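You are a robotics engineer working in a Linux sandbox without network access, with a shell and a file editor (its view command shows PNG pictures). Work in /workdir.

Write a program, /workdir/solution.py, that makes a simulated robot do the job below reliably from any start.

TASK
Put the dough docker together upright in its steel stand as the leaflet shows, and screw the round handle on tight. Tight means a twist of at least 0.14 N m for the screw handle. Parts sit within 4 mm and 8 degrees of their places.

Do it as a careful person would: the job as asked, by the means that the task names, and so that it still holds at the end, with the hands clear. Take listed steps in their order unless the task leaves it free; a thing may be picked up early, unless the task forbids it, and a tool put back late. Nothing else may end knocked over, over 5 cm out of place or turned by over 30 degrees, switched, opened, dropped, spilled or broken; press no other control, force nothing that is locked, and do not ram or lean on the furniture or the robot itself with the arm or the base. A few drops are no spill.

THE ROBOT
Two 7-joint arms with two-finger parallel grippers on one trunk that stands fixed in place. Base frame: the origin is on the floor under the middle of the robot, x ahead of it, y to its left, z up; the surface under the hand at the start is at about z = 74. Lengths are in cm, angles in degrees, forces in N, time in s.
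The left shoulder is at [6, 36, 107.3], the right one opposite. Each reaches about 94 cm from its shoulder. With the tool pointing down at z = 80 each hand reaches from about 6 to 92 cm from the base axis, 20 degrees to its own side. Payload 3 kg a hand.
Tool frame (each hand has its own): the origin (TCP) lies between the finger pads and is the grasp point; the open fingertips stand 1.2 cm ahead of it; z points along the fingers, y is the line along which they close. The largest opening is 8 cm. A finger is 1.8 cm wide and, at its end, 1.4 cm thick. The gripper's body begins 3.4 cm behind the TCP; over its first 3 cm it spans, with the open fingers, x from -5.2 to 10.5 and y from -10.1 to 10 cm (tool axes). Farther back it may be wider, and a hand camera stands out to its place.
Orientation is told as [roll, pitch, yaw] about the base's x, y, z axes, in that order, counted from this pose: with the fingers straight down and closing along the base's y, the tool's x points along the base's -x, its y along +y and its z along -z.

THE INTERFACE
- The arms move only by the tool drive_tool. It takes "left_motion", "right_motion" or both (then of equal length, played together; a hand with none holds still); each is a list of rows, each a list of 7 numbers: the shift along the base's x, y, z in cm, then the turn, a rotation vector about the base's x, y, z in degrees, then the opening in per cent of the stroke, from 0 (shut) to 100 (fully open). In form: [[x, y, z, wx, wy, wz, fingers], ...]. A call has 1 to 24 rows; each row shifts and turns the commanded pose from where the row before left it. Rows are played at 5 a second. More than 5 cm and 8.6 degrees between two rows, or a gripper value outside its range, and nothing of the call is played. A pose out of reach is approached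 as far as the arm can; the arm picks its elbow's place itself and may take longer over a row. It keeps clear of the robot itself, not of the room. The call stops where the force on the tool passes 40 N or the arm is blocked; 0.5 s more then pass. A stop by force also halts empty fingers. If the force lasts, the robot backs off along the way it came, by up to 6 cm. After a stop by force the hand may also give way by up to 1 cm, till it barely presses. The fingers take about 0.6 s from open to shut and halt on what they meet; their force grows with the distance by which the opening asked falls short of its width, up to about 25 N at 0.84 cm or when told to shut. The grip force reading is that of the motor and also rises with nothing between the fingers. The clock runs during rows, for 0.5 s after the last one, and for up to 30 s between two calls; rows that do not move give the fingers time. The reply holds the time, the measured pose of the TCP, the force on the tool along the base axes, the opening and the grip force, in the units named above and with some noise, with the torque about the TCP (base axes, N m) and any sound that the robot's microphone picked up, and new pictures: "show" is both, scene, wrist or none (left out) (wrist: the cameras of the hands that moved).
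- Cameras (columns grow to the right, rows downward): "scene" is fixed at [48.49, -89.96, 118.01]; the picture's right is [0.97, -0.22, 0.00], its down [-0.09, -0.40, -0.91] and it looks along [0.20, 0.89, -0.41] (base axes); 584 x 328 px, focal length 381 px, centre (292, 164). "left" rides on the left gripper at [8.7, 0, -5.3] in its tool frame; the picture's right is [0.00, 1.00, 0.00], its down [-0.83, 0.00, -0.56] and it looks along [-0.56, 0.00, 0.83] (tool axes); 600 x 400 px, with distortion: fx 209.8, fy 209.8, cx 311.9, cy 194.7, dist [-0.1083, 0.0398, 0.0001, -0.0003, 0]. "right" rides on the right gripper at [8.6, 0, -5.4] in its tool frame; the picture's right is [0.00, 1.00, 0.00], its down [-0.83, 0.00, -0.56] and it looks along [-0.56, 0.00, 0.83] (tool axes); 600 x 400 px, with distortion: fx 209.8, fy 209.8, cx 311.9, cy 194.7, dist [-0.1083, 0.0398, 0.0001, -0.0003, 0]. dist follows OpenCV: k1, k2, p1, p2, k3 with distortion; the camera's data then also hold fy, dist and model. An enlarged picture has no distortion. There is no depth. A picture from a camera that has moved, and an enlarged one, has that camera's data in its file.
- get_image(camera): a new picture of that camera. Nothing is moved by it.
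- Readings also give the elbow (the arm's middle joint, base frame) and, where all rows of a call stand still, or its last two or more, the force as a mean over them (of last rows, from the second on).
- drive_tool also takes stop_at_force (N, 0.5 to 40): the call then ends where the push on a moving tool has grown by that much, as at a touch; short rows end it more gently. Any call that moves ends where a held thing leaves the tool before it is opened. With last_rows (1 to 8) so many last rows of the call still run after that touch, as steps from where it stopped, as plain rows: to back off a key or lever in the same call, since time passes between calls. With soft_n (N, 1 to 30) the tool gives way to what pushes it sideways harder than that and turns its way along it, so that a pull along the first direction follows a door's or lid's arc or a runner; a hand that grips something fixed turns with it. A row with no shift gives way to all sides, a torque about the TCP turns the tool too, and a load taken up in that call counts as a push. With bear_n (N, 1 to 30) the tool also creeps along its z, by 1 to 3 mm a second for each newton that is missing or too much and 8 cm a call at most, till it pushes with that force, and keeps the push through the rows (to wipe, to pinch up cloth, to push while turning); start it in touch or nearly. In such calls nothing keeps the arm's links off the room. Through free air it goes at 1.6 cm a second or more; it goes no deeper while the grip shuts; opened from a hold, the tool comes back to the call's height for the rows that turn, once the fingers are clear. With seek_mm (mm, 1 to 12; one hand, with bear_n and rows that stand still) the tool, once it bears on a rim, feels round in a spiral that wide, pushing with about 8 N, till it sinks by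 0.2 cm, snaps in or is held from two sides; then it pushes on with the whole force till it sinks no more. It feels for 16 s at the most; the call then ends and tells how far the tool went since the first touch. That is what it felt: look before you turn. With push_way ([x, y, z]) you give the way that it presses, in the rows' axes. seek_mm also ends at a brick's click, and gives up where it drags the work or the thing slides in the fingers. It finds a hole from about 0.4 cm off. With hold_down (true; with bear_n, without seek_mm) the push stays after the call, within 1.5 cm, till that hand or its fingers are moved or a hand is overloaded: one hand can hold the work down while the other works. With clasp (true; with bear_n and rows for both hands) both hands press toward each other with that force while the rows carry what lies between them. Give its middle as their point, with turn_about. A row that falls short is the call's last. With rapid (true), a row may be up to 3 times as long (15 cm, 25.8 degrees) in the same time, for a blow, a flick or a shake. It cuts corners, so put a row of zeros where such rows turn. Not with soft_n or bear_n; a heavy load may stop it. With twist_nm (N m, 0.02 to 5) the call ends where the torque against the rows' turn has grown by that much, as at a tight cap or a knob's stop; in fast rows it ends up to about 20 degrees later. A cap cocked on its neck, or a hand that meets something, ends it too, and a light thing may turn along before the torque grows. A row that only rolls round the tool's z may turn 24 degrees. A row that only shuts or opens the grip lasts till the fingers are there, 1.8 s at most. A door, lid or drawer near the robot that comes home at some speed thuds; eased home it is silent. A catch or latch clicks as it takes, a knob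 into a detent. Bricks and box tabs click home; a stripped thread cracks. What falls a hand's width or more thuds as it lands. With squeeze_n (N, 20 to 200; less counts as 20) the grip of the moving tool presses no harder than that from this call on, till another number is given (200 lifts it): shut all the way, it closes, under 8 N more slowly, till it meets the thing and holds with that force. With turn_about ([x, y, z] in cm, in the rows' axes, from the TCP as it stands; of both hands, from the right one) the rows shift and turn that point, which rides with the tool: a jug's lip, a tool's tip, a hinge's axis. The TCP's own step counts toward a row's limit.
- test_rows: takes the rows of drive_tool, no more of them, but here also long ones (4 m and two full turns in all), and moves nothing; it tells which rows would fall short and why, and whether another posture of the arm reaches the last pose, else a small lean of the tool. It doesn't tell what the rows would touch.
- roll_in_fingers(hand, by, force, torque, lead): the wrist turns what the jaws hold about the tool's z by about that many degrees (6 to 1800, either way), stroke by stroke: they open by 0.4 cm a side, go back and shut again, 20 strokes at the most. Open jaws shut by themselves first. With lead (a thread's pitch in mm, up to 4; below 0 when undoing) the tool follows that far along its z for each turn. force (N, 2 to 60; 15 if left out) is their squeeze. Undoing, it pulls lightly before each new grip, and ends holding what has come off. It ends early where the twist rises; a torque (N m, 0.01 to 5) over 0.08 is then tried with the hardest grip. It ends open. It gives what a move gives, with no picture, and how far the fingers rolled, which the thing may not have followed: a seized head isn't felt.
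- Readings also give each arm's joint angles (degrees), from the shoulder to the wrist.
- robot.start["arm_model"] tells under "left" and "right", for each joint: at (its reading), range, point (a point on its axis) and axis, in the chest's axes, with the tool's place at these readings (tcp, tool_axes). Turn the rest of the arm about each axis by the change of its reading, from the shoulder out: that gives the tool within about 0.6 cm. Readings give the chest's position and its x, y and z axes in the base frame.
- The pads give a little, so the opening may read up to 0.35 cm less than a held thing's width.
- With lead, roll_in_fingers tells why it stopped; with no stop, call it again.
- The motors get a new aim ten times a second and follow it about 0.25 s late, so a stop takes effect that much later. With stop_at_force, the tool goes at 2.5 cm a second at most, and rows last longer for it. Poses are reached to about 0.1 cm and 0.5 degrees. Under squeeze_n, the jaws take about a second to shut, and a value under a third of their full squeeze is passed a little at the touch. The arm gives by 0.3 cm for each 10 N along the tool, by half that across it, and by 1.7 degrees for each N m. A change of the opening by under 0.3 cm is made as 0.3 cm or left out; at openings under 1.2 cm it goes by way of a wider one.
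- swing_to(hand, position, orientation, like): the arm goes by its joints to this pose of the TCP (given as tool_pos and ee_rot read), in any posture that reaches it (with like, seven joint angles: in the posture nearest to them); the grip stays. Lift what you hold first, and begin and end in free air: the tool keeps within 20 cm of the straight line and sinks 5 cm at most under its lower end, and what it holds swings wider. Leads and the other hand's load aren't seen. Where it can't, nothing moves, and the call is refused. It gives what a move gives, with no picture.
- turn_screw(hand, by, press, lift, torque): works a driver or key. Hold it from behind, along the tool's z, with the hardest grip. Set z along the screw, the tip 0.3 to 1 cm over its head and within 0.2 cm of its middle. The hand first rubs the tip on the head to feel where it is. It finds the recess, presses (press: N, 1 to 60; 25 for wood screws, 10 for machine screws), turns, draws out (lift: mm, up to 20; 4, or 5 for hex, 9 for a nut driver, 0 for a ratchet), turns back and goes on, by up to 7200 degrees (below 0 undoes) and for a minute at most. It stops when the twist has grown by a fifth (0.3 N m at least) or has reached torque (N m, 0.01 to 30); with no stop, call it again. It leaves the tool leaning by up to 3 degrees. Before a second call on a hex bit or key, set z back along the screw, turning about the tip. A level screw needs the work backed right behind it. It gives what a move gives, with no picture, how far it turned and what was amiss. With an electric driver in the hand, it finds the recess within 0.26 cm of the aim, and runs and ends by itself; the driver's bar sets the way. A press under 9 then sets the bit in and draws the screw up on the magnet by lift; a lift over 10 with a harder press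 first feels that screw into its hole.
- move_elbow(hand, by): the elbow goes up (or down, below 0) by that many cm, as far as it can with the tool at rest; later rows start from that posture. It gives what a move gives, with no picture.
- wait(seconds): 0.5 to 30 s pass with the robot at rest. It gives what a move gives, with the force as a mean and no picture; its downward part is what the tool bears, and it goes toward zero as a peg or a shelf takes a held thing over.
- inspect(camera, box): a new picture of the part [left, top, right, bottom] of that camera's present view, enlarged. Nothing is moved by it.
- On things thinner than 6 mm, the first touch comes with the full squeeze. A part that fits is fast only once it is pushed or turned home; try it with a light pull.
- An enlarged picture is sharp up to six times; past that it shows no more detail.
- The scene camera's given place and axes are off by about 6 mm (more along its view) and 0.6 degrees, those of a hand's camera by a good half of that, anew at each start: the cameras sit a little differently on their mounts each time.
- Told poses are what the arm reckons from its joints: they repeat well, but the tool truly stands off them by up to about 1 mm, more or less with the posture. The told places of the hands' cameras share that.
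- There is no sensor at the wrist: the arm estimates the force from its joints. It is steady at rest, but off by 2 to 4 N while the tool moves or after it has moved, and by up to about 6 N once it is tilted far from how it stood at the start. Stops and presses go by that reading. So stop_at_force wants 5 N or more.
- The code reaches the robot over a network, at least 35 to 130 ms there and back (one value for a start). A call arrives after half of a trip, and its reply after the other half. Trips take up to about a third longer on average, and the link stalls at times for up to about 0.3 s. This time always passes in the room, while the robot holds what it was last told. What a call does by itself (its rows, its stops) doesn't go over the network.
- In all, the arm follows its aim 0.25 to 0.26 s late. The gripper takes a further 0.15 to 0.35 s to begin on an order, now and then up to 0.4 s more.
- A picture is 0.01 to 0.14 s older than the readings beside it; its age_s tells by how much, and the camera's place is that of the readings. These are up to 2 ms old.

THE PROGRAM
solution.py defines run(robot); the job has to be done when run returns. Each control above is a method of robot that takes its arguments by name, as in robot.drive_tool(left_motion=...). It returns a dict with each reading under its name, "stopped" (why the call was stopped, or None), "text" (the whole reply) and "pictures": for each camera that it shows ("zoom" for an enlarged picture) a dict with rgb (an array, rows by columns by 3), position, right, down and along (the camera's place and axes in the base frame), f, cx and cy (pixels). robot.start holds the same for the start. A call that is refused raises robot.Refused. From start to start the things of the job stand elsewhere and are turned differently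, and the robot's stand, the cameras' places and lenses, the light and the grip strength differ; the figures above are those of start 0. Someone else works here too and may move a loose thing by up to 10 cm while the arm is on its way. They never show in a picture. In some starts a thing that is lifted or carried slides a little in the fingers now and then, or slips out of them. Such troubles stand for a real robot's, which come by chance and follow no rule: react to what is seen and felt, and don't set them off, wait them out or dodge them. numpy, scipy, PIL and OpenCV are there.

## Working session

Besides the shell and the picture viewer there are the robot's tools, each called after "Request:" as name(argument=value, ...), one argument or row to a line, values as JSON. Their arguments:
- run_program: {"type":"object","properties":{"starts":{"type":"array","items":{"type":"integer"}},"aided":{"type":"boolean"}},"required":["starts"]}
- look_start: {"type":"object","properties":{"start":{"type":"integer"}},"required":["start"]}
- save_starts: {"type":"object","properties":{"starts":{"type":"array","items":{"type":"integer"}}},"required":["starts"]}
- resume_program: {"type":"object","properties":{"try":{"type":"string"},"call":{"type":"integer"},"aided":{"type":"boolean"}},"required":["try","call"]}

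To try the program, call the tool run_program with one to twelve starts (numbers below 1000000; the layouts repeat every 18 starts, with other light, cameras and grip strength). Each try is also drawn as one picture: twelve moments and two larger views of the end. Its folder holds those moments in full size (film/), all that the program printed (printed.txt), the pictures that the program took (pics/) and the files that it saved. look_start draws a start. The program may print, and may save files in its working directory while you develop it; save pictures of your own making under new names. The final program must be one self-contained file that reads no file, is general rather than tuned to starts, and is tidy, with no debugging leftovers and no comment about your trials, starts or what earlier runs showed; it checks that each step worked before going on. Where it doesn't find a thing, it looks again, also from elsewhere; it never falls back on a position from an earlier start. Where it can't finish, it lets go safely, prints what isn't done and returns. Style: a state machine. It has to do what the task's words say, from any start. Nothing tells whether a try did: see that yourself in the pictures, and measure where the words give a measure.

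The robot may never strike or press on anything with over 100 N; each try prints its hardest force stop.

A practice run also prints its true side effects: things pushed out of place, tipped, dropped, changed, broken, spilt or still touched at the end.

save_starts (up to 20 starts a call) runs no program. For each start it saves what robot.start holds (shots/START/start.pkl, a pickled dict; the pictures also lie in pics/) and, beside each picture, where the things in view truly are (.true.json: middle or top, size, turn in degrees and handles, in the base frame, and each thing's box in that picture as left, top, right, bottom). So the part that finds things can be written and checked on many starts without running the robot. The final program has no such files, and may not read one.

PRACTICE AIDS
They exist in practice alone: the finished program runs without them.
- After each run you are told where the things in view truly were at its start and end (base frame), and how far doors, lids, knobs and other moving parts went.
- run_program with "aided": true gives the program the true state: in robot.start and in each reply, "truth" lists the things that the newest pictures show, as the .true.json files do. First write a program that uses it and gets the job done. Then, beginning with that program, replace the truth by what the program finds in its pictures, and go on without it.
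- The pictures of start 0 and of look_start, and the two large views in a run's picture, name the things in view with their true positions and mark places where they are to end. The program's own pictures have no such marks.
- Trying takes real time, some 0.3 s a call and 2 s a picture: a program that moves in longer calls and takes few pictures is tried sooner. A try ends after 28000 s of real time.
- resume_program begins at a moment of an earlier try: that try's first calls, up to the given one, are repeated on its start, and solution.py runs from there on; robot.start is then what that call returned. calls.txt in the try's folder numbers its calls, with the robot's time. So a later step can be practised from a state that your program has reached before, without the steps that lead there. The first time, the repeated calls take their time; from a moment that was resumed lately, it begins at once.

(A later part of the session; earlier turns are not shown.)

```bash
cd /workdir && cat dev/p3_arm.py dev/p4_scene.py
```

```text
# ---------------------------------------------------------------- the arms

UPPER_ARM, FOREARM, WRIST_BACK, WRIST_SIDE = 32.66, 39.28, 20.7, 8.8
STROKE = 8.0


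class Setback(Exception):
    """A step did not work; the message says what was seen or felt."""


def balls(points, radius):
    return np.c_[points, np.full(len(points), radius)]


def carry_balls(axes, origins, spheres):
    """Balls of one frame, laid out for each of many frames."""
    centres = spheres[:, :3] @ np.swapaxes(axes, -1, -2) + origins[:, None]
    return np.dstack([centres, np.broadcast_to(spheres[:, 3], centres.shape[:2])])


# The gripper's body, the camera and the last link as balls in the tool's frame, margins included.
PALM = np.vstack([balls(block((-0.8, 0.8), np.linspace(-9.1, 9.1, 13), (-4.4,)), 1.3),
                  balls(block((0,), np.linspace(-7.4, 7.4, 7), (-7.2,)), 3.5),
                  balls(block((-2.6, -4.2), (-0.9, 0.9), (-4.5, -6.6)), 1.6)])
CAMERA = np.vstack([balls([[9.1, 0, -6.1]], 2.6), balls([[4.5, 0, -9.5], [7.0, 0, -8.8]], 2.2)])
FLANGE = balls([[0, 0, -13], [0, 0, -18]], 5.2)


def finger_balls(width, gap):
    """Points of the room that the fingers sweep when they close from gap to width."""
    across = (-0.9, -0.3, 0.3, 0.9)
    parts = [block(across, np.linspace(width / 2, gap / 2 + 1.4, 6), (1.2,))]
    parts += [block(across, (width / 2, gap / 2 + 0.7, gap / 2 + out), (z,))
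              for z, out in ((0.3, 1.45), (-0.6, 1.55), (-1.5, 2.1), (-2.5, 2.6))]
    points = np.vstack(parts)
    return balls(np.vstack([points, points * [1, -1, 1]]), 0.0)


def hand_bodies(gap):
    """What the hand's own camera sees of the hand, as convex bodies in the tool's frame."""
    pad = block((-0.9, 0.9), (gap / 2, gap / 2 + 1.5), (-0.55, 1.2))
    shank = np.vstack([block((-0.9, 0.9), (gap / 2 + 0.1, gap / 2 + 1.55), (-0.5,)),
                       block((-1.1, 1.1), (gap / 2 + 0.1, gap / 2 + 2.7), (-2.4, -3.5))])
    return [pad, shank, pad * [1, -1, 1], shank * [1, -1, 1], block((-5.2, 2.3), (-10, 10), (-3.3, -6))]


def fit_pads(sights, along):
    """Where the finger pads seem to be for a camera that sits off its told place, most of all along its view."""
    spread, found = [0.4, 0.4, 0.4, 0.3, 0.3, 0.3], []
    for depth in np.arange(-1.8, 1.9, 0.3):
        seen, _ = fit(sights, frame(depth * along), spread, reaches=(16, 12, 8, 5), search=1.3, slack=3)
        for reaches in ((16, 10, 6), (6, 4, 3, 3)):
            seen, score = fit(sights, frame(seen[:3, 3]), spread, reaches, slack=0.05)
        found.append((seen, score))
    return max(found, key=lambda result: result[1])


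class Arm:
    """One arm with its gripper and its camera."""

    def __init__(self, robot, side):
        start, model = robot.start, robot.start["arm_model"][side]
        self.robot, self.side, self.readings = robot, side, dict(start)
        self.shoulder = carry(frame(start["chest position"], np.transpose(start["chest axes"])), model["point"][0])
        self.outward = np.sign(self.shoulder[1])
        self.sense = np.sign(np.dot(model["axis"][6], model["tool_axes"][2]))
        self.twists = np.sort(self.sense * np.array(model["range"][6]))
        self.knob = balls([[2.5, 5.5 * self.outward, -13], [5.0, 4.0 * self.outward, -13]], 4.2)
        self.lens = start["pictures"][side]
        self.aim = self.pose
        self.asked_gap = min(self.gap, STROKE)
        self.mount = inverse(self.tool) @ View(self.lens).camera
        self.correction = np.eye(4)
        self.tone = (*WOOD, 4.85)
        self.held = None  # the part in the fingers, placed in the tool's frame

    # ---- readings

    def call(self, control, **arguments):
        reply = getattr(self.robot, control)(**arguments)
        self.readings.update(reply)
        return reply

    def reading(self, name):
        return np.array(self.readings[f"{self.side}_{name}"], float)

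    @property
    def gap(self):
        return float(self.reading("finger_gap"))

    @property
    def pose(self):
        pose = np.r_[self.reading("tool_pos"), self.reading("ee_rot")]
        yaw = heading(pose[:3] - self.shoulder) - self.sense * self.reading("joint angles")[6]
        pose[5] = yaw + wrap(pose[5] - yaw)
        return pose

    @property
    def tool(self):
        return frame_of(self.pose)

    @property
    def home(self):
        return np.array([42, self.shoulder[1], 102, 0, 0, 0.0])

    # ---- what the arm can do

    def posture(self, poses):
        """The wrist's centre, the forearm's way back, the wrist's side and the stretch, with the elbow up."""
        along = tool_axes(poses)[..., 2]
        hub = poses[:, :3] - WRIST_BACK * along
        back = unit(unit(self.shoulder - hub) + 0.7 * Z)
        for _ in range(3):
            side = unit(back - (back * along).sum(1, keepdims=True) * along)
            wrist = hub + WRIST_SIDE * side
            stretch = np.linalg.norm(self.shoulder - wrist, axis=1)
            inward = unit(self.shoulder - wrist)
            upward = unit(Z - inward[:, 2:] * inward)
            rise = np.arccos(np.clip((stretch ** 2 + FOREARM ** 2 - UPPER_ARM ** 2) / (2 * stretch * FOREARM), -1, 1))
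            rise = rise[:, None] + np.radians(12.1)
            back = np.cos(rise) * inward + np.sin(rise) * upward
        return wrist, back, side, stretch

    def strain(self, poses):
        """How hard each pose is on the joints: near 0 when easy, infinite beyond their reach."""
        axes = tool_axes(poses)
        wrist, back, side, stretch = self.posture(poses)
        bearing = heading(wrist - self.shoulder)
        twist = np.degrees(np.arctan2(-(side * axes[..., 1]).sum(1), (side * axes[..., 0]).sum(1)))
        twist = bearing - poses[:, 5] + wrap(twist - bearing + poses[:, 5])
        spare = np.minimum(twist - self.twists[0], self.twists[1] - twist)
        bend = np.degrees(np.arccos(np.clip(-(back * axes[..., 2]).sum(1), -1, 1)))
        unflipped = (np.cross(axes[..., 2], side) * np.cross(self.shoulder - wrist, Z)).sum(1) > 0.25 * stretch
        fits = ((stretch > 27) & (stretch < 70.8) & (spare > 10) & (bend > 22) & (bend < 150) & unflipped
                & (poses[:, 1] * self.outward > -20))
        cost = (np.clip(stretch - 66, 0, None) * 0.8 + np.clip(40 - spare, 0, None) * 0.05
                + np.clip(40 - bend, 0, None) * 0.1 + np.abs(twist) * 0.012)
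        return np.where(fits, cost, np.inf)

    def body(self, poses, fingers):
        """The hand and the forearm as balls, for each pose."""
        axes = tool_axes(poses)
        wrist, back, side, _ = self.posture(poses)
        hinge = np.cross(axes[..., 2], side)
        centres = [wrist + k * hinge for k in (-7.5, 0, 7.5)] + [wrist - WRIST_SIDE * side - 2 * axes[..., 2]]
        centres += [wrist + d * back + k * hinge for d in (8, 16, 24) for k in (-5, 5)]
        forearm = np.dstack([np.stack(centres, 1), np.full((len(poses), len(centres)), 6.6)])
        hand = np.vstack([fingers, PALM, CAMERA, FLANGE, self.knob])
        return np.hstack([carry_balls(axes, poses[:, :3], hand), forearm])

    def load(self):
        """The fingers as they stand and what they hold, as balls in the tool's frame."""
        fingers = finger_balls(self.gap, max(self.gap, self.asked_gap))
        return fingers if self.held is None else np.vstack([fingers, balls(self.held.points[::4], 0.0)])

    # ---- moving

    def rows_to(self, start, goal, step):
        path = np.linspace(start, goal, 9)
        axes = tool_axes(path)
        swing = np.linalg.norm(turn_vector(axes[1:] @ np.swapaxes(axes[:-1], 1, 2)), axis=1).max() * 8
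        count = int(np.ceil(max(np.linalg.norm(goal[:3] - start[:3]) / step, swing / 8.2, 1)))
        marks = np.r_[0:count, count - 0.3, count] / count if count > 1 else np.array([0.0, 1.0])
        path = start + marks[:, None] * (goal - start)
        axes = tool_axes(path)
        return np.c_[np.diff(path[:, :3], axis=0), turn_vector(axes[1:] @ np.swapaxes(axes[:-1], 1, 2)),
                     np.full(len(path) - 1, 100 * self.asked_gap / STROKE)]

    def drive(self, *route, step=4.5, **guard):
        """Go straight from pose to pose; False if something stopped the arm."""
        route = [self.aim] + [np.array(pose, float) for pose in route]
        rows = np.vstack([self.rows_to(a, b, step) for a, b in zip(route, route[1:])])
        for first in range(0, len(rows), 24):
            if self.call("drive_tool", **{f"{self.side}_motion": rows[first:first + 24].tolist()}, **guard)["stopped"]:
                self.aim = self.pose
                break
        else:
            self.aim = route[-1]
        if self.held is not None and self.gap < self.held.kind.width - 0.6:
            name, self.held = self.held.kind.name, None
            raise Setback(f"the {name} slipped out of the fingers")
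        return not self.readings["stopped"]

    def go(self, *route, within=0.6, step=4.5):
        """Go through free air, and correct what the joints leave undone at the end."""
        goal = np.array(route[-1], float)
        for _ in range(4):
            if not self.drive(*route, step=step):
                raise Setback(f"the {self.side} arm was stopped: {self.readings['stopped']}")
            miss = goal - self.pose
            if np.linalg.norm(miss[:3]) < within and np.abs(miss[3:]).max() < 0.3 + 5 * within:
                return
            self.aim, route = goal - miss, [goal]
        if np.linalg.norm(miss[:3]) > 1:
            self.aim = self.pose
            raise Setback(f"the {self.side} arm fell short of its pose")

    def set_gap(self, gap):
        self.asked_gap = float(np.clip(gap, 0, STROKE))
        self.drive(self.aim)

    def release(self, gap=STROKE):
        self.held = None
        self.set_gap(gap)

    # ---- looking

    def pixels(self, local):
        """Where points of the camera's frame lie in its distorted picture."""
        k1, k2 = self.lens["dist"][:2]
        flat = local[..., :2] / np.maximum(local[..., 2:], 0.3)
        spread = np.minimum((flat ** 2).sum(-1, keepdims=True), 4)
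        return flat * (1 + k1 * spread + k2 * spread ** 2) * self.lens["f"] + [self.lens["cx"], self.lens["cy"]]

    def picture(self, points=None, margin=1.0):
        """The whole picture, or an enlarged one of the given points and a margin round them."""
        if points is None:
            return self.call("get_image", camera=self.side)["pictures"][self.side]
        size = np.array(self.lens["rgb"].shape[1::-1], float)
        local = carry(inverse(self.tool @ self.mount @ self.correction), points)
        pixels = np.clip(self.pixels(local), 0, size)
        low, high = pixels.min(0), pixels.max(0)
        pad = margin * self.lens["f"] / max(np.median(local[:, 2]), 3)
        half = np.clip(((high - low + 2 * pad) / size).max(), 0.17, 0.98) * size / 2
        middle = np.clip((low + high) / 2, half, size - half)
        box = np.round(np.r_[middle - half, middle + half]).astype(int).tolist()
        return self.call("inspect", camera=self.side, box=box)["pictures"]["zoom"]

    def look(self, points=None, margin=1.0, past_held=True):
        """A view with the camera's true place, in which the hand (and what it holds) is masked."""
        view = View(self.picture(points, margin), self.tone)
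        view.camera = view.camera @ self.correction
        view.tool = self.tool
        bodies = hand_bodies(self.gap) + (self.held.bodies if self.held and past_held else [])
        view.hidden = cv2.dilate(view.paint([carry(view.tool, body) for body in bodies]), np.ones((9, 9), np.uint8))
        return view

    def calibrate(self):
        """Find how the camera truly sits from the finger pads, whose places are known; False if that fails."""
        sights = []
        for gap, sides in ((2.0, [(1, -1)]), (STROKE, [(1,), (-1,)])):
            self.set_gap(gap)
            for side in sides:
                pads = np.vstack([hand_bodies(self.gap)[0] * [1, sign, 1] for sign in side])
                view = View(self.picture(carry(self.tool, pads), 0.8), self.tone)
                sights.append((view.seen_from(self.tool), pads_shape(self.gap)))
        seen, score = fit_pads(sights, self.mount[:3, 2])
        if score > 0.65:
            self.correction = inverse(self.mount) @ inverse(seen) @ self.mount
        return score > 0.65


# ---------------------------------------------------------------- the table, and where a hand can go on it


class Scene:
    """What is known of the table and of the things on it."""

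    def __init__(self, arms):
        self.arms = arms
        self.stand = self.leaflet = None
        self.newest = None  # the part that has been put on the stand and is not yet checked
        self.boards, self.loose, self.built = [], [], []
        self.bare = np.zeros((0, 3))  # places with bare table all round them

    @property
    def fixtures(self):
        return [thing for thing in (self.stand, self.leaflet, *self.boards, *self.built, self.newest) if thing]

    def distance(self, points, without=()):
        """How far each point is from the table and from all on it."""
        result = points[..., 2] - TABLE
        for thing in self.fixtures + self.loose:
            if thing not in without:
                corners = thing.points
                near = np.all((points > corners.min(0) - 10) & (points < corners.max(0) + 10), axis=-1)
                result[near] = np.minimum(result[near], thing.distance(points[near]))
        return result

    def room(self, spheres, without=()):
        return (self.distance(spheres[..., :3], without) - spheres[..., 3]).min(-1)

    def rate(self, arm, frames, fingers, without=()):
        """The poses of many tool frames and the cost of each: infinite where out of reach or touching."""
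        options = pose_of(frames) + np.multiply.outer([-360, 0, 360], [0, 0, 0, 0, 0, 1])[:, None]
        strain = np.maximum(*[arm.strain(shifted(options, Z * up).reshape(-1, 6)) for up in (0, 5)]).reshape(3, -1)
        poses, cost = options[strain.argmin(0), np.arange(len(frames))], strain.min(0)
        open_ = np.flatnonzero(np.isfinite(cost))
        if len(open_):
            body = arm.body(poses[open_], fingers)
            clear = self.room(body, without) > 0.1
            cost[open_[~clear]] = np.inf
            cost[open_[clear]] += 14 * np.clip(0.62 - self.room(body[clear] + [0, 0, 0.5, 0], without), 0, None)
        return poses, cost

    def route(self, arm, goal, without=()):
        """A clear way to a pose: straight if that will do, else up, across and down."""
        here, fingers = arm.aim, arm.load()
        lowest = max(min(here[2], goal[2]), TABLE + 9)
        routes = [[goal]] if apart(here, goal) < 1 or min(here[2], goal[2]) >= lowest else []
        for height in np.arange(lowest, TABLE + 42, 3.0):
            routes.append([shifted(pose, Z * max(height - pose[2], 0)) for pose in (here, goal)] + [goal])
        ends = self.room(arm.body(np.array([here, goal]), fingers), without)
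        for route in routes:
            a, b = ([here] + route)[-2:] if len(route) == 1 else route[:2]
            path = np.linspace(a, b, int(max(np.linalg.norm((b - a)[:3]) / 1.5, np.abs(b - a)[3:].max() / 6)) + 2)
            if self.room(arm.body(path, fingers), without).min() >= min(2.2, ends.min() - 0.05 if len(route) == 1 else 9):
                return [pose for pose, last in zip(route, [here] + route) if np.abs(pose - last).max() > 1e-6] or [goal]
        raise Setback(f"there is no clear way for the {arm.side} arm")

    # ---- what the pictures show

    def update(self, views):
        """Bring the scene up to date from whole pictures of the table."""
        stand, leaflet, boards = find_stand(views), find_leaflet(views), find_boards(views)
        if stand and not (self.stand and apart(stand.middle, self.stand.middle) < 0.8):
            for part in self.built:
                part.place = stand.place @ inverse(self.stand.place) @ part.place
            self.stand = stand
        self.leaflet, self.boards = leaflet or self.leaflet, boards or self.boards
        if not (self.stand and self.leaflet and self.boards):
            raise Setback("the stand, the leaflet and the two boards are not all in sight")
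        axles = [] if self.built or any(arm.held for arm in self.arms) else [Thing(AXLE, self.boards[0].place @ frame((*HOLDER.at, HOLDER.low - AXLE.low)))]
        screens = [body for thing in (self.stand, *self.built, *axles) for body in thing.bodies]
        screens.append(carry(self.leaflet.place, LEAFLET.shape.bodies[0]))
        top = find_table_top(views) * (self.leaflet.distance(GRID + Z * TABLE) > 0)
        top *= np.min([apart(GRID, arm.shoulder) for arm in self.arms], axis=0) < 92
        self.bare = (GRID + Z * TABLE)[::5, ::5][top[::5, ::5] > 9]
        self.loose = [next((known for known in self.loose if known.views and known.kind is part.kind
                            and apart(known.middle, part.middle) < 1.2), part)
                      for part in axles + find_loose(Plan(views, screens), top > 2)]

    def find_mouth(self, views):
        """Where the next part enters: the stand's socket or the axle's tip, fitted in close views."""
        if not views:
            raise Setback("there is no clear view of the part's place")
        if self.built:
            thing, shape = self.built[0], axle_shape(max(self.stack_top, -6))
            guesses = [frame(off) @ thing.place for off in block((0, -0.4, 0.4), (0, -0.4, 0.4), (0,))]
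            spread, search = (0.3, 0.3, 0.1, 0.5, 0.5, 0.01), 0.25
        else:
            thing, shape = self.stand, SOCKET
            guesses = [thing.place @ level((0, 0, 0), yaw) for yaw in range(0, 180, 30)]
            spread, search = (0.4, 0.4, 0.08, 0.05, 0.05, 10), 0.8
        place, score = max((fit([(view, shape) for view in views], guess, spread, search=search) for guess in guesses),
                           key=lambda result: result[1])
        if score < GOOD_FIT:
            raise Setback(f"the {thing.kind.name} is not where it was")
        if self.built:
            foot = carry(self.stand.place, Z * SOCKET_FLOOR)
            thing.place = frame(place[:3, 3], turn_onto(Z, place[:3, 3] - foot) @ self.stand.place[:3, :3])
            return place[:3, 3]
        thing.place = level((*place[:2, 3], TABLE), heading(place[:, 0]))
        return carry(place, Z * STAND.high)

    # ---- where the parts belong

    @property
    def stack_top(self):
        """How high the stack reaches, along the axle."""
        return COLLAR_TOP + sum(part.kind.high - part.kind.low for part in self.built[1:])

    def seat(self, kind):
        """The frame in which the next part ends."""
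        stand = self.stand.place
        if kind is AXLE:
            return level(stand[:3, 3] + Z * (SOCKET_FLOOR - AXLE.low), heading(stand[:, 0]))
        return level(carry(self.built[0].place, Z * (self.stack_top - kind.low)), heading(stand[:, 0]))

    def plan_mount(self, arm, kind, held):
        """The best yaw at which a part, held so, goes in its place: (cost, yaw, pose)."""
        if angle(-Z, held[:3, 2]) > (6 if kind is HANDLE else 48):
            return np.inf, None, None
        seat = self.seat(kind)
        position = seat[:3, 3] + Z
        if kind is not AXLE:
            position[2] = max(position[2], self.built[0].place[2, 3] - 2.5)
        yaws = heading(seat[:, 0]) + np.arange(0, 360, kind.period)
        poses, cost = self.rate(arm, level(position, yaws) @ inverse(held), finger_balls(kind.width, kind.width + 1))
        best = np.argmin(cost)
        return cost[best] + 0.06 * angle(-Z, held[:3, 2]), yaws[best], poses[best]

    def free_spots(self, arm, kind):
        """Places where a part can be put down, with how well an arm could then take it to the axle."""
        spots = self.bare[np.isfinite(arm.strain(np.c_[self.bare + 2 * Z, np.zeros((len(self.bare), 3))]))]
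        things = self.fixtures + self.loose
        space = np.min([thing.distance(spots + 0.6 * Z) for thing in things], axis=0)
        cost = np.where(space > kind.radius + 2.5, np.clip(kind.radius + 9 - space, 0, None), np.inf)
        upright = np.zeros((len(spots) + 1, 6))
        upright[:, :3] = np.vstack([spots + 2 * Z, self.stand.place[:3, 3] + 25 * Z])
        onward = [other.strain(upright) for other in self.arms]
        cost += np.min([strain[:-1] + strain[-1] for strain in onward], axis=0) + 0.05 * apart(spots, upright[-1])
        chosen = []
        for i in np.argsort(cost):
            if np.isfinite(cost[i]) and len(chosen) < 6 and all(apart(spots[i], spots[j]) > 6 for j in chosen):
                chosen.append(i)
        return spots[chosen], cost[chosen]

    def plan_set_down(self, arm, kind, held):
        """The best way to put a part down so that it can be taken better: (cost, pose, its frame there)."""
        spots, spot_cost = self.free_spots(arm, kind)
        if not len(spots):
            return np.inf, None, None
        slants = {HANDLE: (0, -90, 90), AXLE: (-90, 90)}.get(kind, range(-50, 51, 10))
        square = turn(Z * (90 - heading(held[1, :3])))
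        spot, yaw, slant = block(range(len(spots)), range(0, 360, 15), slants).T
        spot = spot.astype(int)
        axes = turn(np.outer(yaw, Z)) @ turn(np.outer(slant, Y)) @ square
        heights = -(axes[:, 2] @ kind.points.T).min(1)
        places = frame(spots[spot] + np.outer(heights, Z), axes)
        tools = frame(Z * 0.25) @ places @ inverse(held)
        lean = np.degrees(np.arccos(np.clip(-tools[:, 2, 2], -1, 1)))
        spot, slant, axes, places, tools, lean = (a[lean < 76] for a in (spot, slant, axes, places, tools, lean))
        if not len(tools):
            return np.inf, None, None
        poses, cost = self.rate(arm, tools, finger_balls(kind.width, min(kind.width + 2, STROKE)))
        cost += 30 + spot_cost[spot] + 0.04 * lean
        if kind in (HANDLE, AXLE):
            askew = np.abs(wrap(heading(axes[:, :, 2]) - heading(spots[spot] - arm.shoulder)))
            cost += (slant != 0) * (40 + 0.1 * askew + 0.5 * np.abs(apart(spots[spot], arm.shoulder) - 50))
        else:
            cost += 0.1 * np.abs(slant)
        best = np.argmin(cost)
        return cost[best], shifted(poses[best], -0.25 * Z), places[best]

    # ---- how to take a part

    def sunk(self, part):
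        """How far a part seems sunk into what it rests on, which only the arm's own errors can make it."""
        points = part.points
        outer = apart(part.kind.points, (0, 0)) > min(1.0, 0.8 * part.kind.radius)
        return np.clip(-self.distance(points[outer], [part]).min(), -0.25, 0.35)

    def grasps(self, arm, part):
        """All ways to take a part, cheapest first: (cost, the part's frame in the tool's, pose, gap)."""
        kind, place = part.kind, frame(Z * self.sunk(part)) @ part.place
        azimuth, tilt, grip, lift = block(kind.azimuths, range(-140, 141, 10), kind.grips, LIFTS).T
        if kind in (GUIDE, SPACER, HANDLE) and place[2, 2] < 0.99:
            azimuth += heading(place[2, :3])
        axes = place[:3, :3] @ turn(np.outer(azimuth, Z)) @ turn(np.outer(tilt, Y)) @ TOOL_DOWN
        upward = unit(Z - axes[:, 2, 1:2] * axes[..., 1])
        tools = frame(carry(place, np.outer(grip, Z)) + lift[:, None] * upward, axes)
        lean, roll = np.degrees(np.arccos(np.clip(-axes[:, 2, 2], -1, 1))), np.degrees(np.arcsin(np.abs(axes[:, 2, 1])))
        on_pad = lift * np.abs((upward * axes[..., 0]).sum(1)) < 0.57
        keep = np.flatnonzero(on_pad & (lean < 58) & (roll < 24))
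        found = []
        for play, penalty in ((0.9, 0), (0.4, 2.5)):
            gap = kind.width + 2 * play
            poses, cost = self.rate(arm, tools[keep], finger_balls(kind.width, gap), [part])
            palm = carry_balls(axes[keep], tools[keep, :3, 3], np.vstack([PALM, CAMERA]))
            cost[(kind.distance(carry(inverse(place), palm[..., :3])) - palm[..., 3]).min(1) < 0] = np.inf
            cost += penalty + 0.04 * lean[keep] + 0.12 * roll[keep] + 3 * lift[keep]
            found += [(cost[i], inverse(tools[k]) @ place, poses[i], gap) for i, k in enumerate(keep) if cost[i] < np.inf]
        return sorted(found, key=lambda grasp: grasp[0])

    def plan_pick(self, part):
        """The best arm and grasp for a part, with a view to what comes after: (arm, held, pose, gap)."""
        best, least, kind = None, np.inf, part.kind
        for arm in self.arms:
            onward = {}
            for cost, held, pose, gap in self.grasps(arm, part):
                if cost >= least:
                    break
                key = (*np.round(held[:3, :3 if kind is AXLE else 0].ravel(), 2), *np.round(held[:3, 2], 2), *np.round(held[:3, 3] / 1.5))
                if key not in onward:
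                    onward[key] = self.plan_mount(arm, kind, held)[0]
                    if np.isinf(onward[key]) and cost + 30 < least:
                        onward[key] = self.plan_set_down(arm, kind, held)[0]
                if cost + onward[key] < least:
                    best, least = (arm, held, pose, gap), cost + onward[key]
        return best

    # ---- where to look from

    def vantages(self, arm, points, attitude, height, without=(), used=()):
        """Two poses at this attitude and height from which the camera sees the points well and from two sides."""
        middle, axes = points.mean(0), tool_axes(np.r_[0, 0, 0, attitude])
        camera = frame(rotation=axes) @ arm.mount
        drop = height + camera[2, 3] - middle[2]
        slope, bearing = block((0.2, 0.45, 0.7, 1.0, 1.4), range(-180, 180, 20)).T
        eyes = middle + drop * (slope[:, None] * turn(np.outer(bearing + attitude[2], Z))[..., 0] + Z)
        poses = np.c_[eyes - camera[:3, 3], np.tile(attitude, (len(eyes), 1))]
        marks = points[::max(1, len(points) // 13)]
        pixels = arm.pixels((marks - eyes[:, None]) @ camera[:3, :3])
        seen = np.all((pixels > 12) & (pixels < np.array(arm.lens["rgb"].shape[1::-1]) - 12), axis=-1)
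        lengths = np.linalg.norm(eyes[:, None] - marks, axis=-1)[..., None, None]
        rays = marks[:, None] + unit(eyes[:, None] - marks)[:, :, None] * (0.8 + (lengths - 5) * np.linspace(0, 1, 36)[:, None])
        seen &= self.distance(rays, without).min(-1) > 0.1
        near = (rays - poses[:, None, None, :3]) @ axes
        seen &= ~np.any([np.all((near > body.min(0) - 0.3) & (near < body.max(0) + 0.3), axis=-1).any(-1)
                         for body in hand_bodies(arm.asked_gap) + (arm.held.bodies if arm.held else [])], axis=0)
        worth = 3 * seen.mean(1) - 0.5 * np.abs(slope - 0.6) - 0.02 * arm.strain(poses)
        worth -= sum(0.6 * (np.linalg.norm(eyes - view.camera[:3, 3], axis=1) < 0.25 * drop) for view in used)
        worth[(self.room(arm.body(poses, arm.load())) < 1.5) | (seen.mean(1) < 0.4)] = -np.inf
        sight = unit(eyes - middle)
        pairs = worth[:, None] + worth + np.minimum(np.degrees(np.arccos(np.clip(sight @ sight.T, -1, 1))), 45) / 25
        pairs -= 0.003 * apart(poses, arm.aim)[:, None]
        if not np.isfinite(pairs.max()):
            return []
        return [poses[i] for i in np.unravel_index(np.argmax(pairs), pairs.shape)]


LIFTS = (0.3, 0.5, 0.7, 0.85, 1.0, 1.12)  # how far the TCP may stand over the place that is gripped
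```

```bash
cd /workdir && cat dev/p5_find.py
```

```text
# ---------------------------------------------------------------- finding things

CELL = 0.4
GRID = block(np.arange(26, 104, CELL), np.arange(-76, 76, CELL), (0,)).reshape(195, 380, 3)


def wood_tone(views):
    """The colour of the table top in these views."""
    samples = []
    for view in views:
        pixels = view.project(GRID[20:130:3, 60:-60:3].reshape(-1, 3) + Z * TABLE)
        logs = view.read(view.logs, pixels[view.inside(pixels)])
        samples.append(np.c_[logs[:, 0] - logs[:, 1], logs[:, 2] - logs[:, 1], logs.mean(1)])
    samples = np.vstack(samples)
    red, blue = samples[:, 0], samples[:, 1]
    return tuple(np.median(samples[(red - blue > 0.4) & (red > 0.05) & (red < 0.55)], axis=0))


class Plan:
    """The table as seen from above, pieced together from several views."""

    def __init__(self, views, screens=()):
        self.views = views
        self.masks = [cv2.dilate(view.paint([body for body in screens if view.local(body)[:, 2].min() > 1],
                                            view.hidden.copy()), np.ones((5, 5), np.uint8)) for view in views]

    def show(self, colour, height):
        """How well each cell shows a colour at that height; cells that no view has seen give 0."""
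        points, total, weights = GRID + Z * height, 0.0, 0.004
        for view, mask in zip(self.views, self.masks):
            pixels, ray = view.project(points), view.camera[:3, 3] - points
            weight = view.inside(pixels) * (view.read(mask, pixels) == 0) * unit(ray)[..., 2] ** 4
            total, weights = total + weight * view.read(view.colour(colour), pixels), weights + weight
        return (total / weights).astype(np.float32)


def match(image, inner, outer, weight=1.0):
    """For each cell, the image's mean in one region round it less that in another; regions are tests of (x, y)."""
    x, y = np.mgrid[-64:65, -64:65] * CELL
    kernel = inner(x, y) / np.sum(inner(x, y)) - weight * outer(x, y) / np.sum(outer(x, y))
    return cv2.filter2D(image, -1, kernel.astype(np.float32), borderType=cv2.BORDER_CONSTANT)


def band(near, far):
    return lambda x, y: (np.hypot(x, y) >= near) & (np.hypot(x, y) < far)


def peaks(image, least, spacing, height):
    """The places where an image peaks, the highest first."""
    cells = np.argwhere((image == ndimage.maximum_filter(image, int(spacing / CELL) | 1)) & (image > least))
    found = []
    for i, j in sorted(cells, key=lambda cell: -image[tuple(cell)]):
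        if all(apart(GRID[i, j], other) > spacing for other in found):
            found.append(GRID[i, j] + Z * height)
    return found


def fit_standing(kind, views, guesses):
    """Fit a thing that stands level on the table to the views that show it largest."""
    best, most = None, 0.3
    for guess in guesses:
        thing = Thing(kind, guess)
        shown = [len(kind.shape.edges(guess, view, 900)[0]) for view in views]
        sights = [(views[i], kind.shape) for i in np.argsort(shown)[-3:] if shown[i] > 0.4 * max(shown)]
        thing.place, score = fit(sights, guess, [1.5, 1.5, 0.01, 0.05, 0.05, 3], reaches=(10, 8, 5, 4, 3), search=1.2)
        thing.score = score
        if score > most:
            best, most = thing, score
    return best


def find_stand(views):
    likeness = match(Plan(views).show("grey", TABLE + 2), band(0, 6.5), band(8, 9.5))
    return fit_standing(STAND, views, [level(spot) for spot in peaks(likeness, 0.3, 10, TABLE)[:2]])


def find_leaflet(views):
    likeness = match(Plan(views).show("pale", TABLE), lambda x, y: (x > 0) & (x < 3) & (np.abs(y) < 21),
                     lambda x, y: (x > -2) & (x < 1) & (np.abs(y) < 25) & ((x < 0) | (np.abs(y) > 22.5)))
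    guesses = [frame(spot, turn(Z * yaw) @ turn(-Y * LEAFLET_LEAN))
               for spot in peaks(likeness, 0.3, 10, TABLE)[:1] for yaw in (-4, 0, 4)]
    return fit_standing(LEAFLET, views, guesses)


def find_boards(views):
    """The two boards, the one with the axle's holder first."""
    green = cv2.morphologyEx(np.uint8(Plan(views).show("green", TABLE + 1.2) > 0.5), cv2.MORPH_OPEN, np.ones((3, 3)))
    labels, count = ndimage.label(green)
    guesses = []
    for label in 1 + np.argsort(ndimage.sum(green, labels, range(1, count + 1)))[::-1][:2]:
        (x, y), sides, yaw = cv2.minAreaRect(GRID[labels == label][:, :2].astype(np.float32))
        if min(sides) > 15:
            guesses.append(level((x, y, TABLE), wrap(yaw, 90)))
    pairs = [[fit_standing(kind, views, [guess]) for kind, guess in zip((AXLE_BOARD, PIN_BOARD), order)]
             for order in itertools.permutations(guesses, 2)]
    return max((pair for pair in pairs if all(pair)), key=lambda pair: sum(board.score for board in pair), default=[])


def find_table_top(views):
    """How far each cell lies inside the edge of the wooden top."""
    wood = cv2.morphologyEx(np.uint8(Plan(views).show("wood", TABLE) > 0.6), cv2.MORPH_OPEN, np.ones((9, 9)))
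    labels, count = ndimage.label(wood)
    cells = np.argwhere(labels == 1 + np.argmax(ndimage.sum(wood, labels, range(1, count + 1))))
    top = cv2.fillConvexPoly(np.zeros_like(wood), cv2.convexHull(np.int32(cells[:, ::-1])), 1)
    return ndimage.distance_transform_edt(np.pad(top, 1))[1:-1, 1:-1] * CELL


def find_loose(plan, top):
    """Where parts seem to lie within a mask of cells, by their colour and size."""
    height = TABLE + 1.6
    red, blue, pale, black = (plan.show(colour, height) * top for colour in ("red", "blue", "pale", "black"))
    likeness = {GUIDE: match(red, band(0.6, 2.2), band(4, 5), 0.5),
                SPACER: match(blue, band(0, 1.1), band(2.5, 3.5), 0.5),
                PIN_WHEEL: match(pale, band(0, 2.2), band(3.6, 4.8)),
                HANDLE: match(black, band(0, 1.4), band(4.4, 5.6), 1.5)}
    likeness[HANDLE] = cv2.GaussianBlur(np.maximum(likeness[HANDLE], 0), (0, 0), 1.0 / CELL) * 2
    return [Thing(kind, frame(spot)) for kind, image in likeness.items()
            for spot in peaks(image, 0.3, max(1.7 * kind.radius, kind.high * 1.5), height)[:ORDER.count(kind) + 2]]


def resting_turns(kind):
    """The ways in which a part may lie, as rough rotations."""
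    def tipped(slant, count, period=360):
        return [turn(Z * a) @ turn(Y * slant) for a in np.arange(count) * period / count]

    if kind is HANDLE:
        return tipped(90, 36) + [np.eye(3)]
    if kind is AXLE:
        return [lying @ turn(Z * a) for lying in tipped(92, 24) for a in (0, 90)]
    if kind is PIN_WHEEL:
        return [turn_onto(Z, lean[:, 2]) @ turn(Z * a) for lean in [np.eye(3)] + tipped(25, 5) for a in (0, 10, 20)]
    return [np.eye(3)] + tipped(45 if kind is SPACER else 25, 6) + tipped(90, 4, 180)


def fit_part(kind, views, guesses, spread, search=0.0):
    """The best of the fits of a part from several guesses: (frame, score)."""
    standing = kind is AXLE and guesses[0][2, 2] > 0.9
    sights = [(view, STANDING_AXLE if standing else kind.shape) for view in views]
    rough = sorted((fit(sights, guess, spread, reaches=(18, 12, 8, 5), search=search) for guess in guesses),
                   key=lambda result: -result[1])
    place, score = max((fit(sights, place, spread, reaches=(8, 5, 4, 3)) for place, _ in rough[:3]),
                       key=lambda result: result[1])
    if kind not in (HANDLE, AXLE) and place[2, 2] < 0:
        place = place @ frame(rotation=turn(X * 180))
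    return place, score


def fit_resting(kind, views, middle):
    """Fit a part that lies anyhow near a point: (frame, score)."""
    best, half = (None, -1), Z * (kind.low + kind.high) / 2
    spread = (1, 1, 1, 4, 4, 8) if kind in (HANDLE, AXLE) else (1, 1, 1, 15, 15, 15)
    for _ in range(4):
        guesses = [frame(middle, axes) @ frame(-half) for axes in resting_turns(kind)]
        found = fit_part(kind, views, guesses, spread, search=1.3)
        if kind is HANDLE:
            found = fit_part(kind, views, either_way(found[0]), spread)
        if found[1] < best[1] + 0.01:
            break
        best, middle = found, carry(found[0], half)
    return best


def either_way(place):
    """Guesses for the handle, whose two ends look much alike."""
    return [place @ frame(Z * slide, turn(X * flip)) for slide in (0, -0.5, 0.5) for flip in (0, 180)]
```

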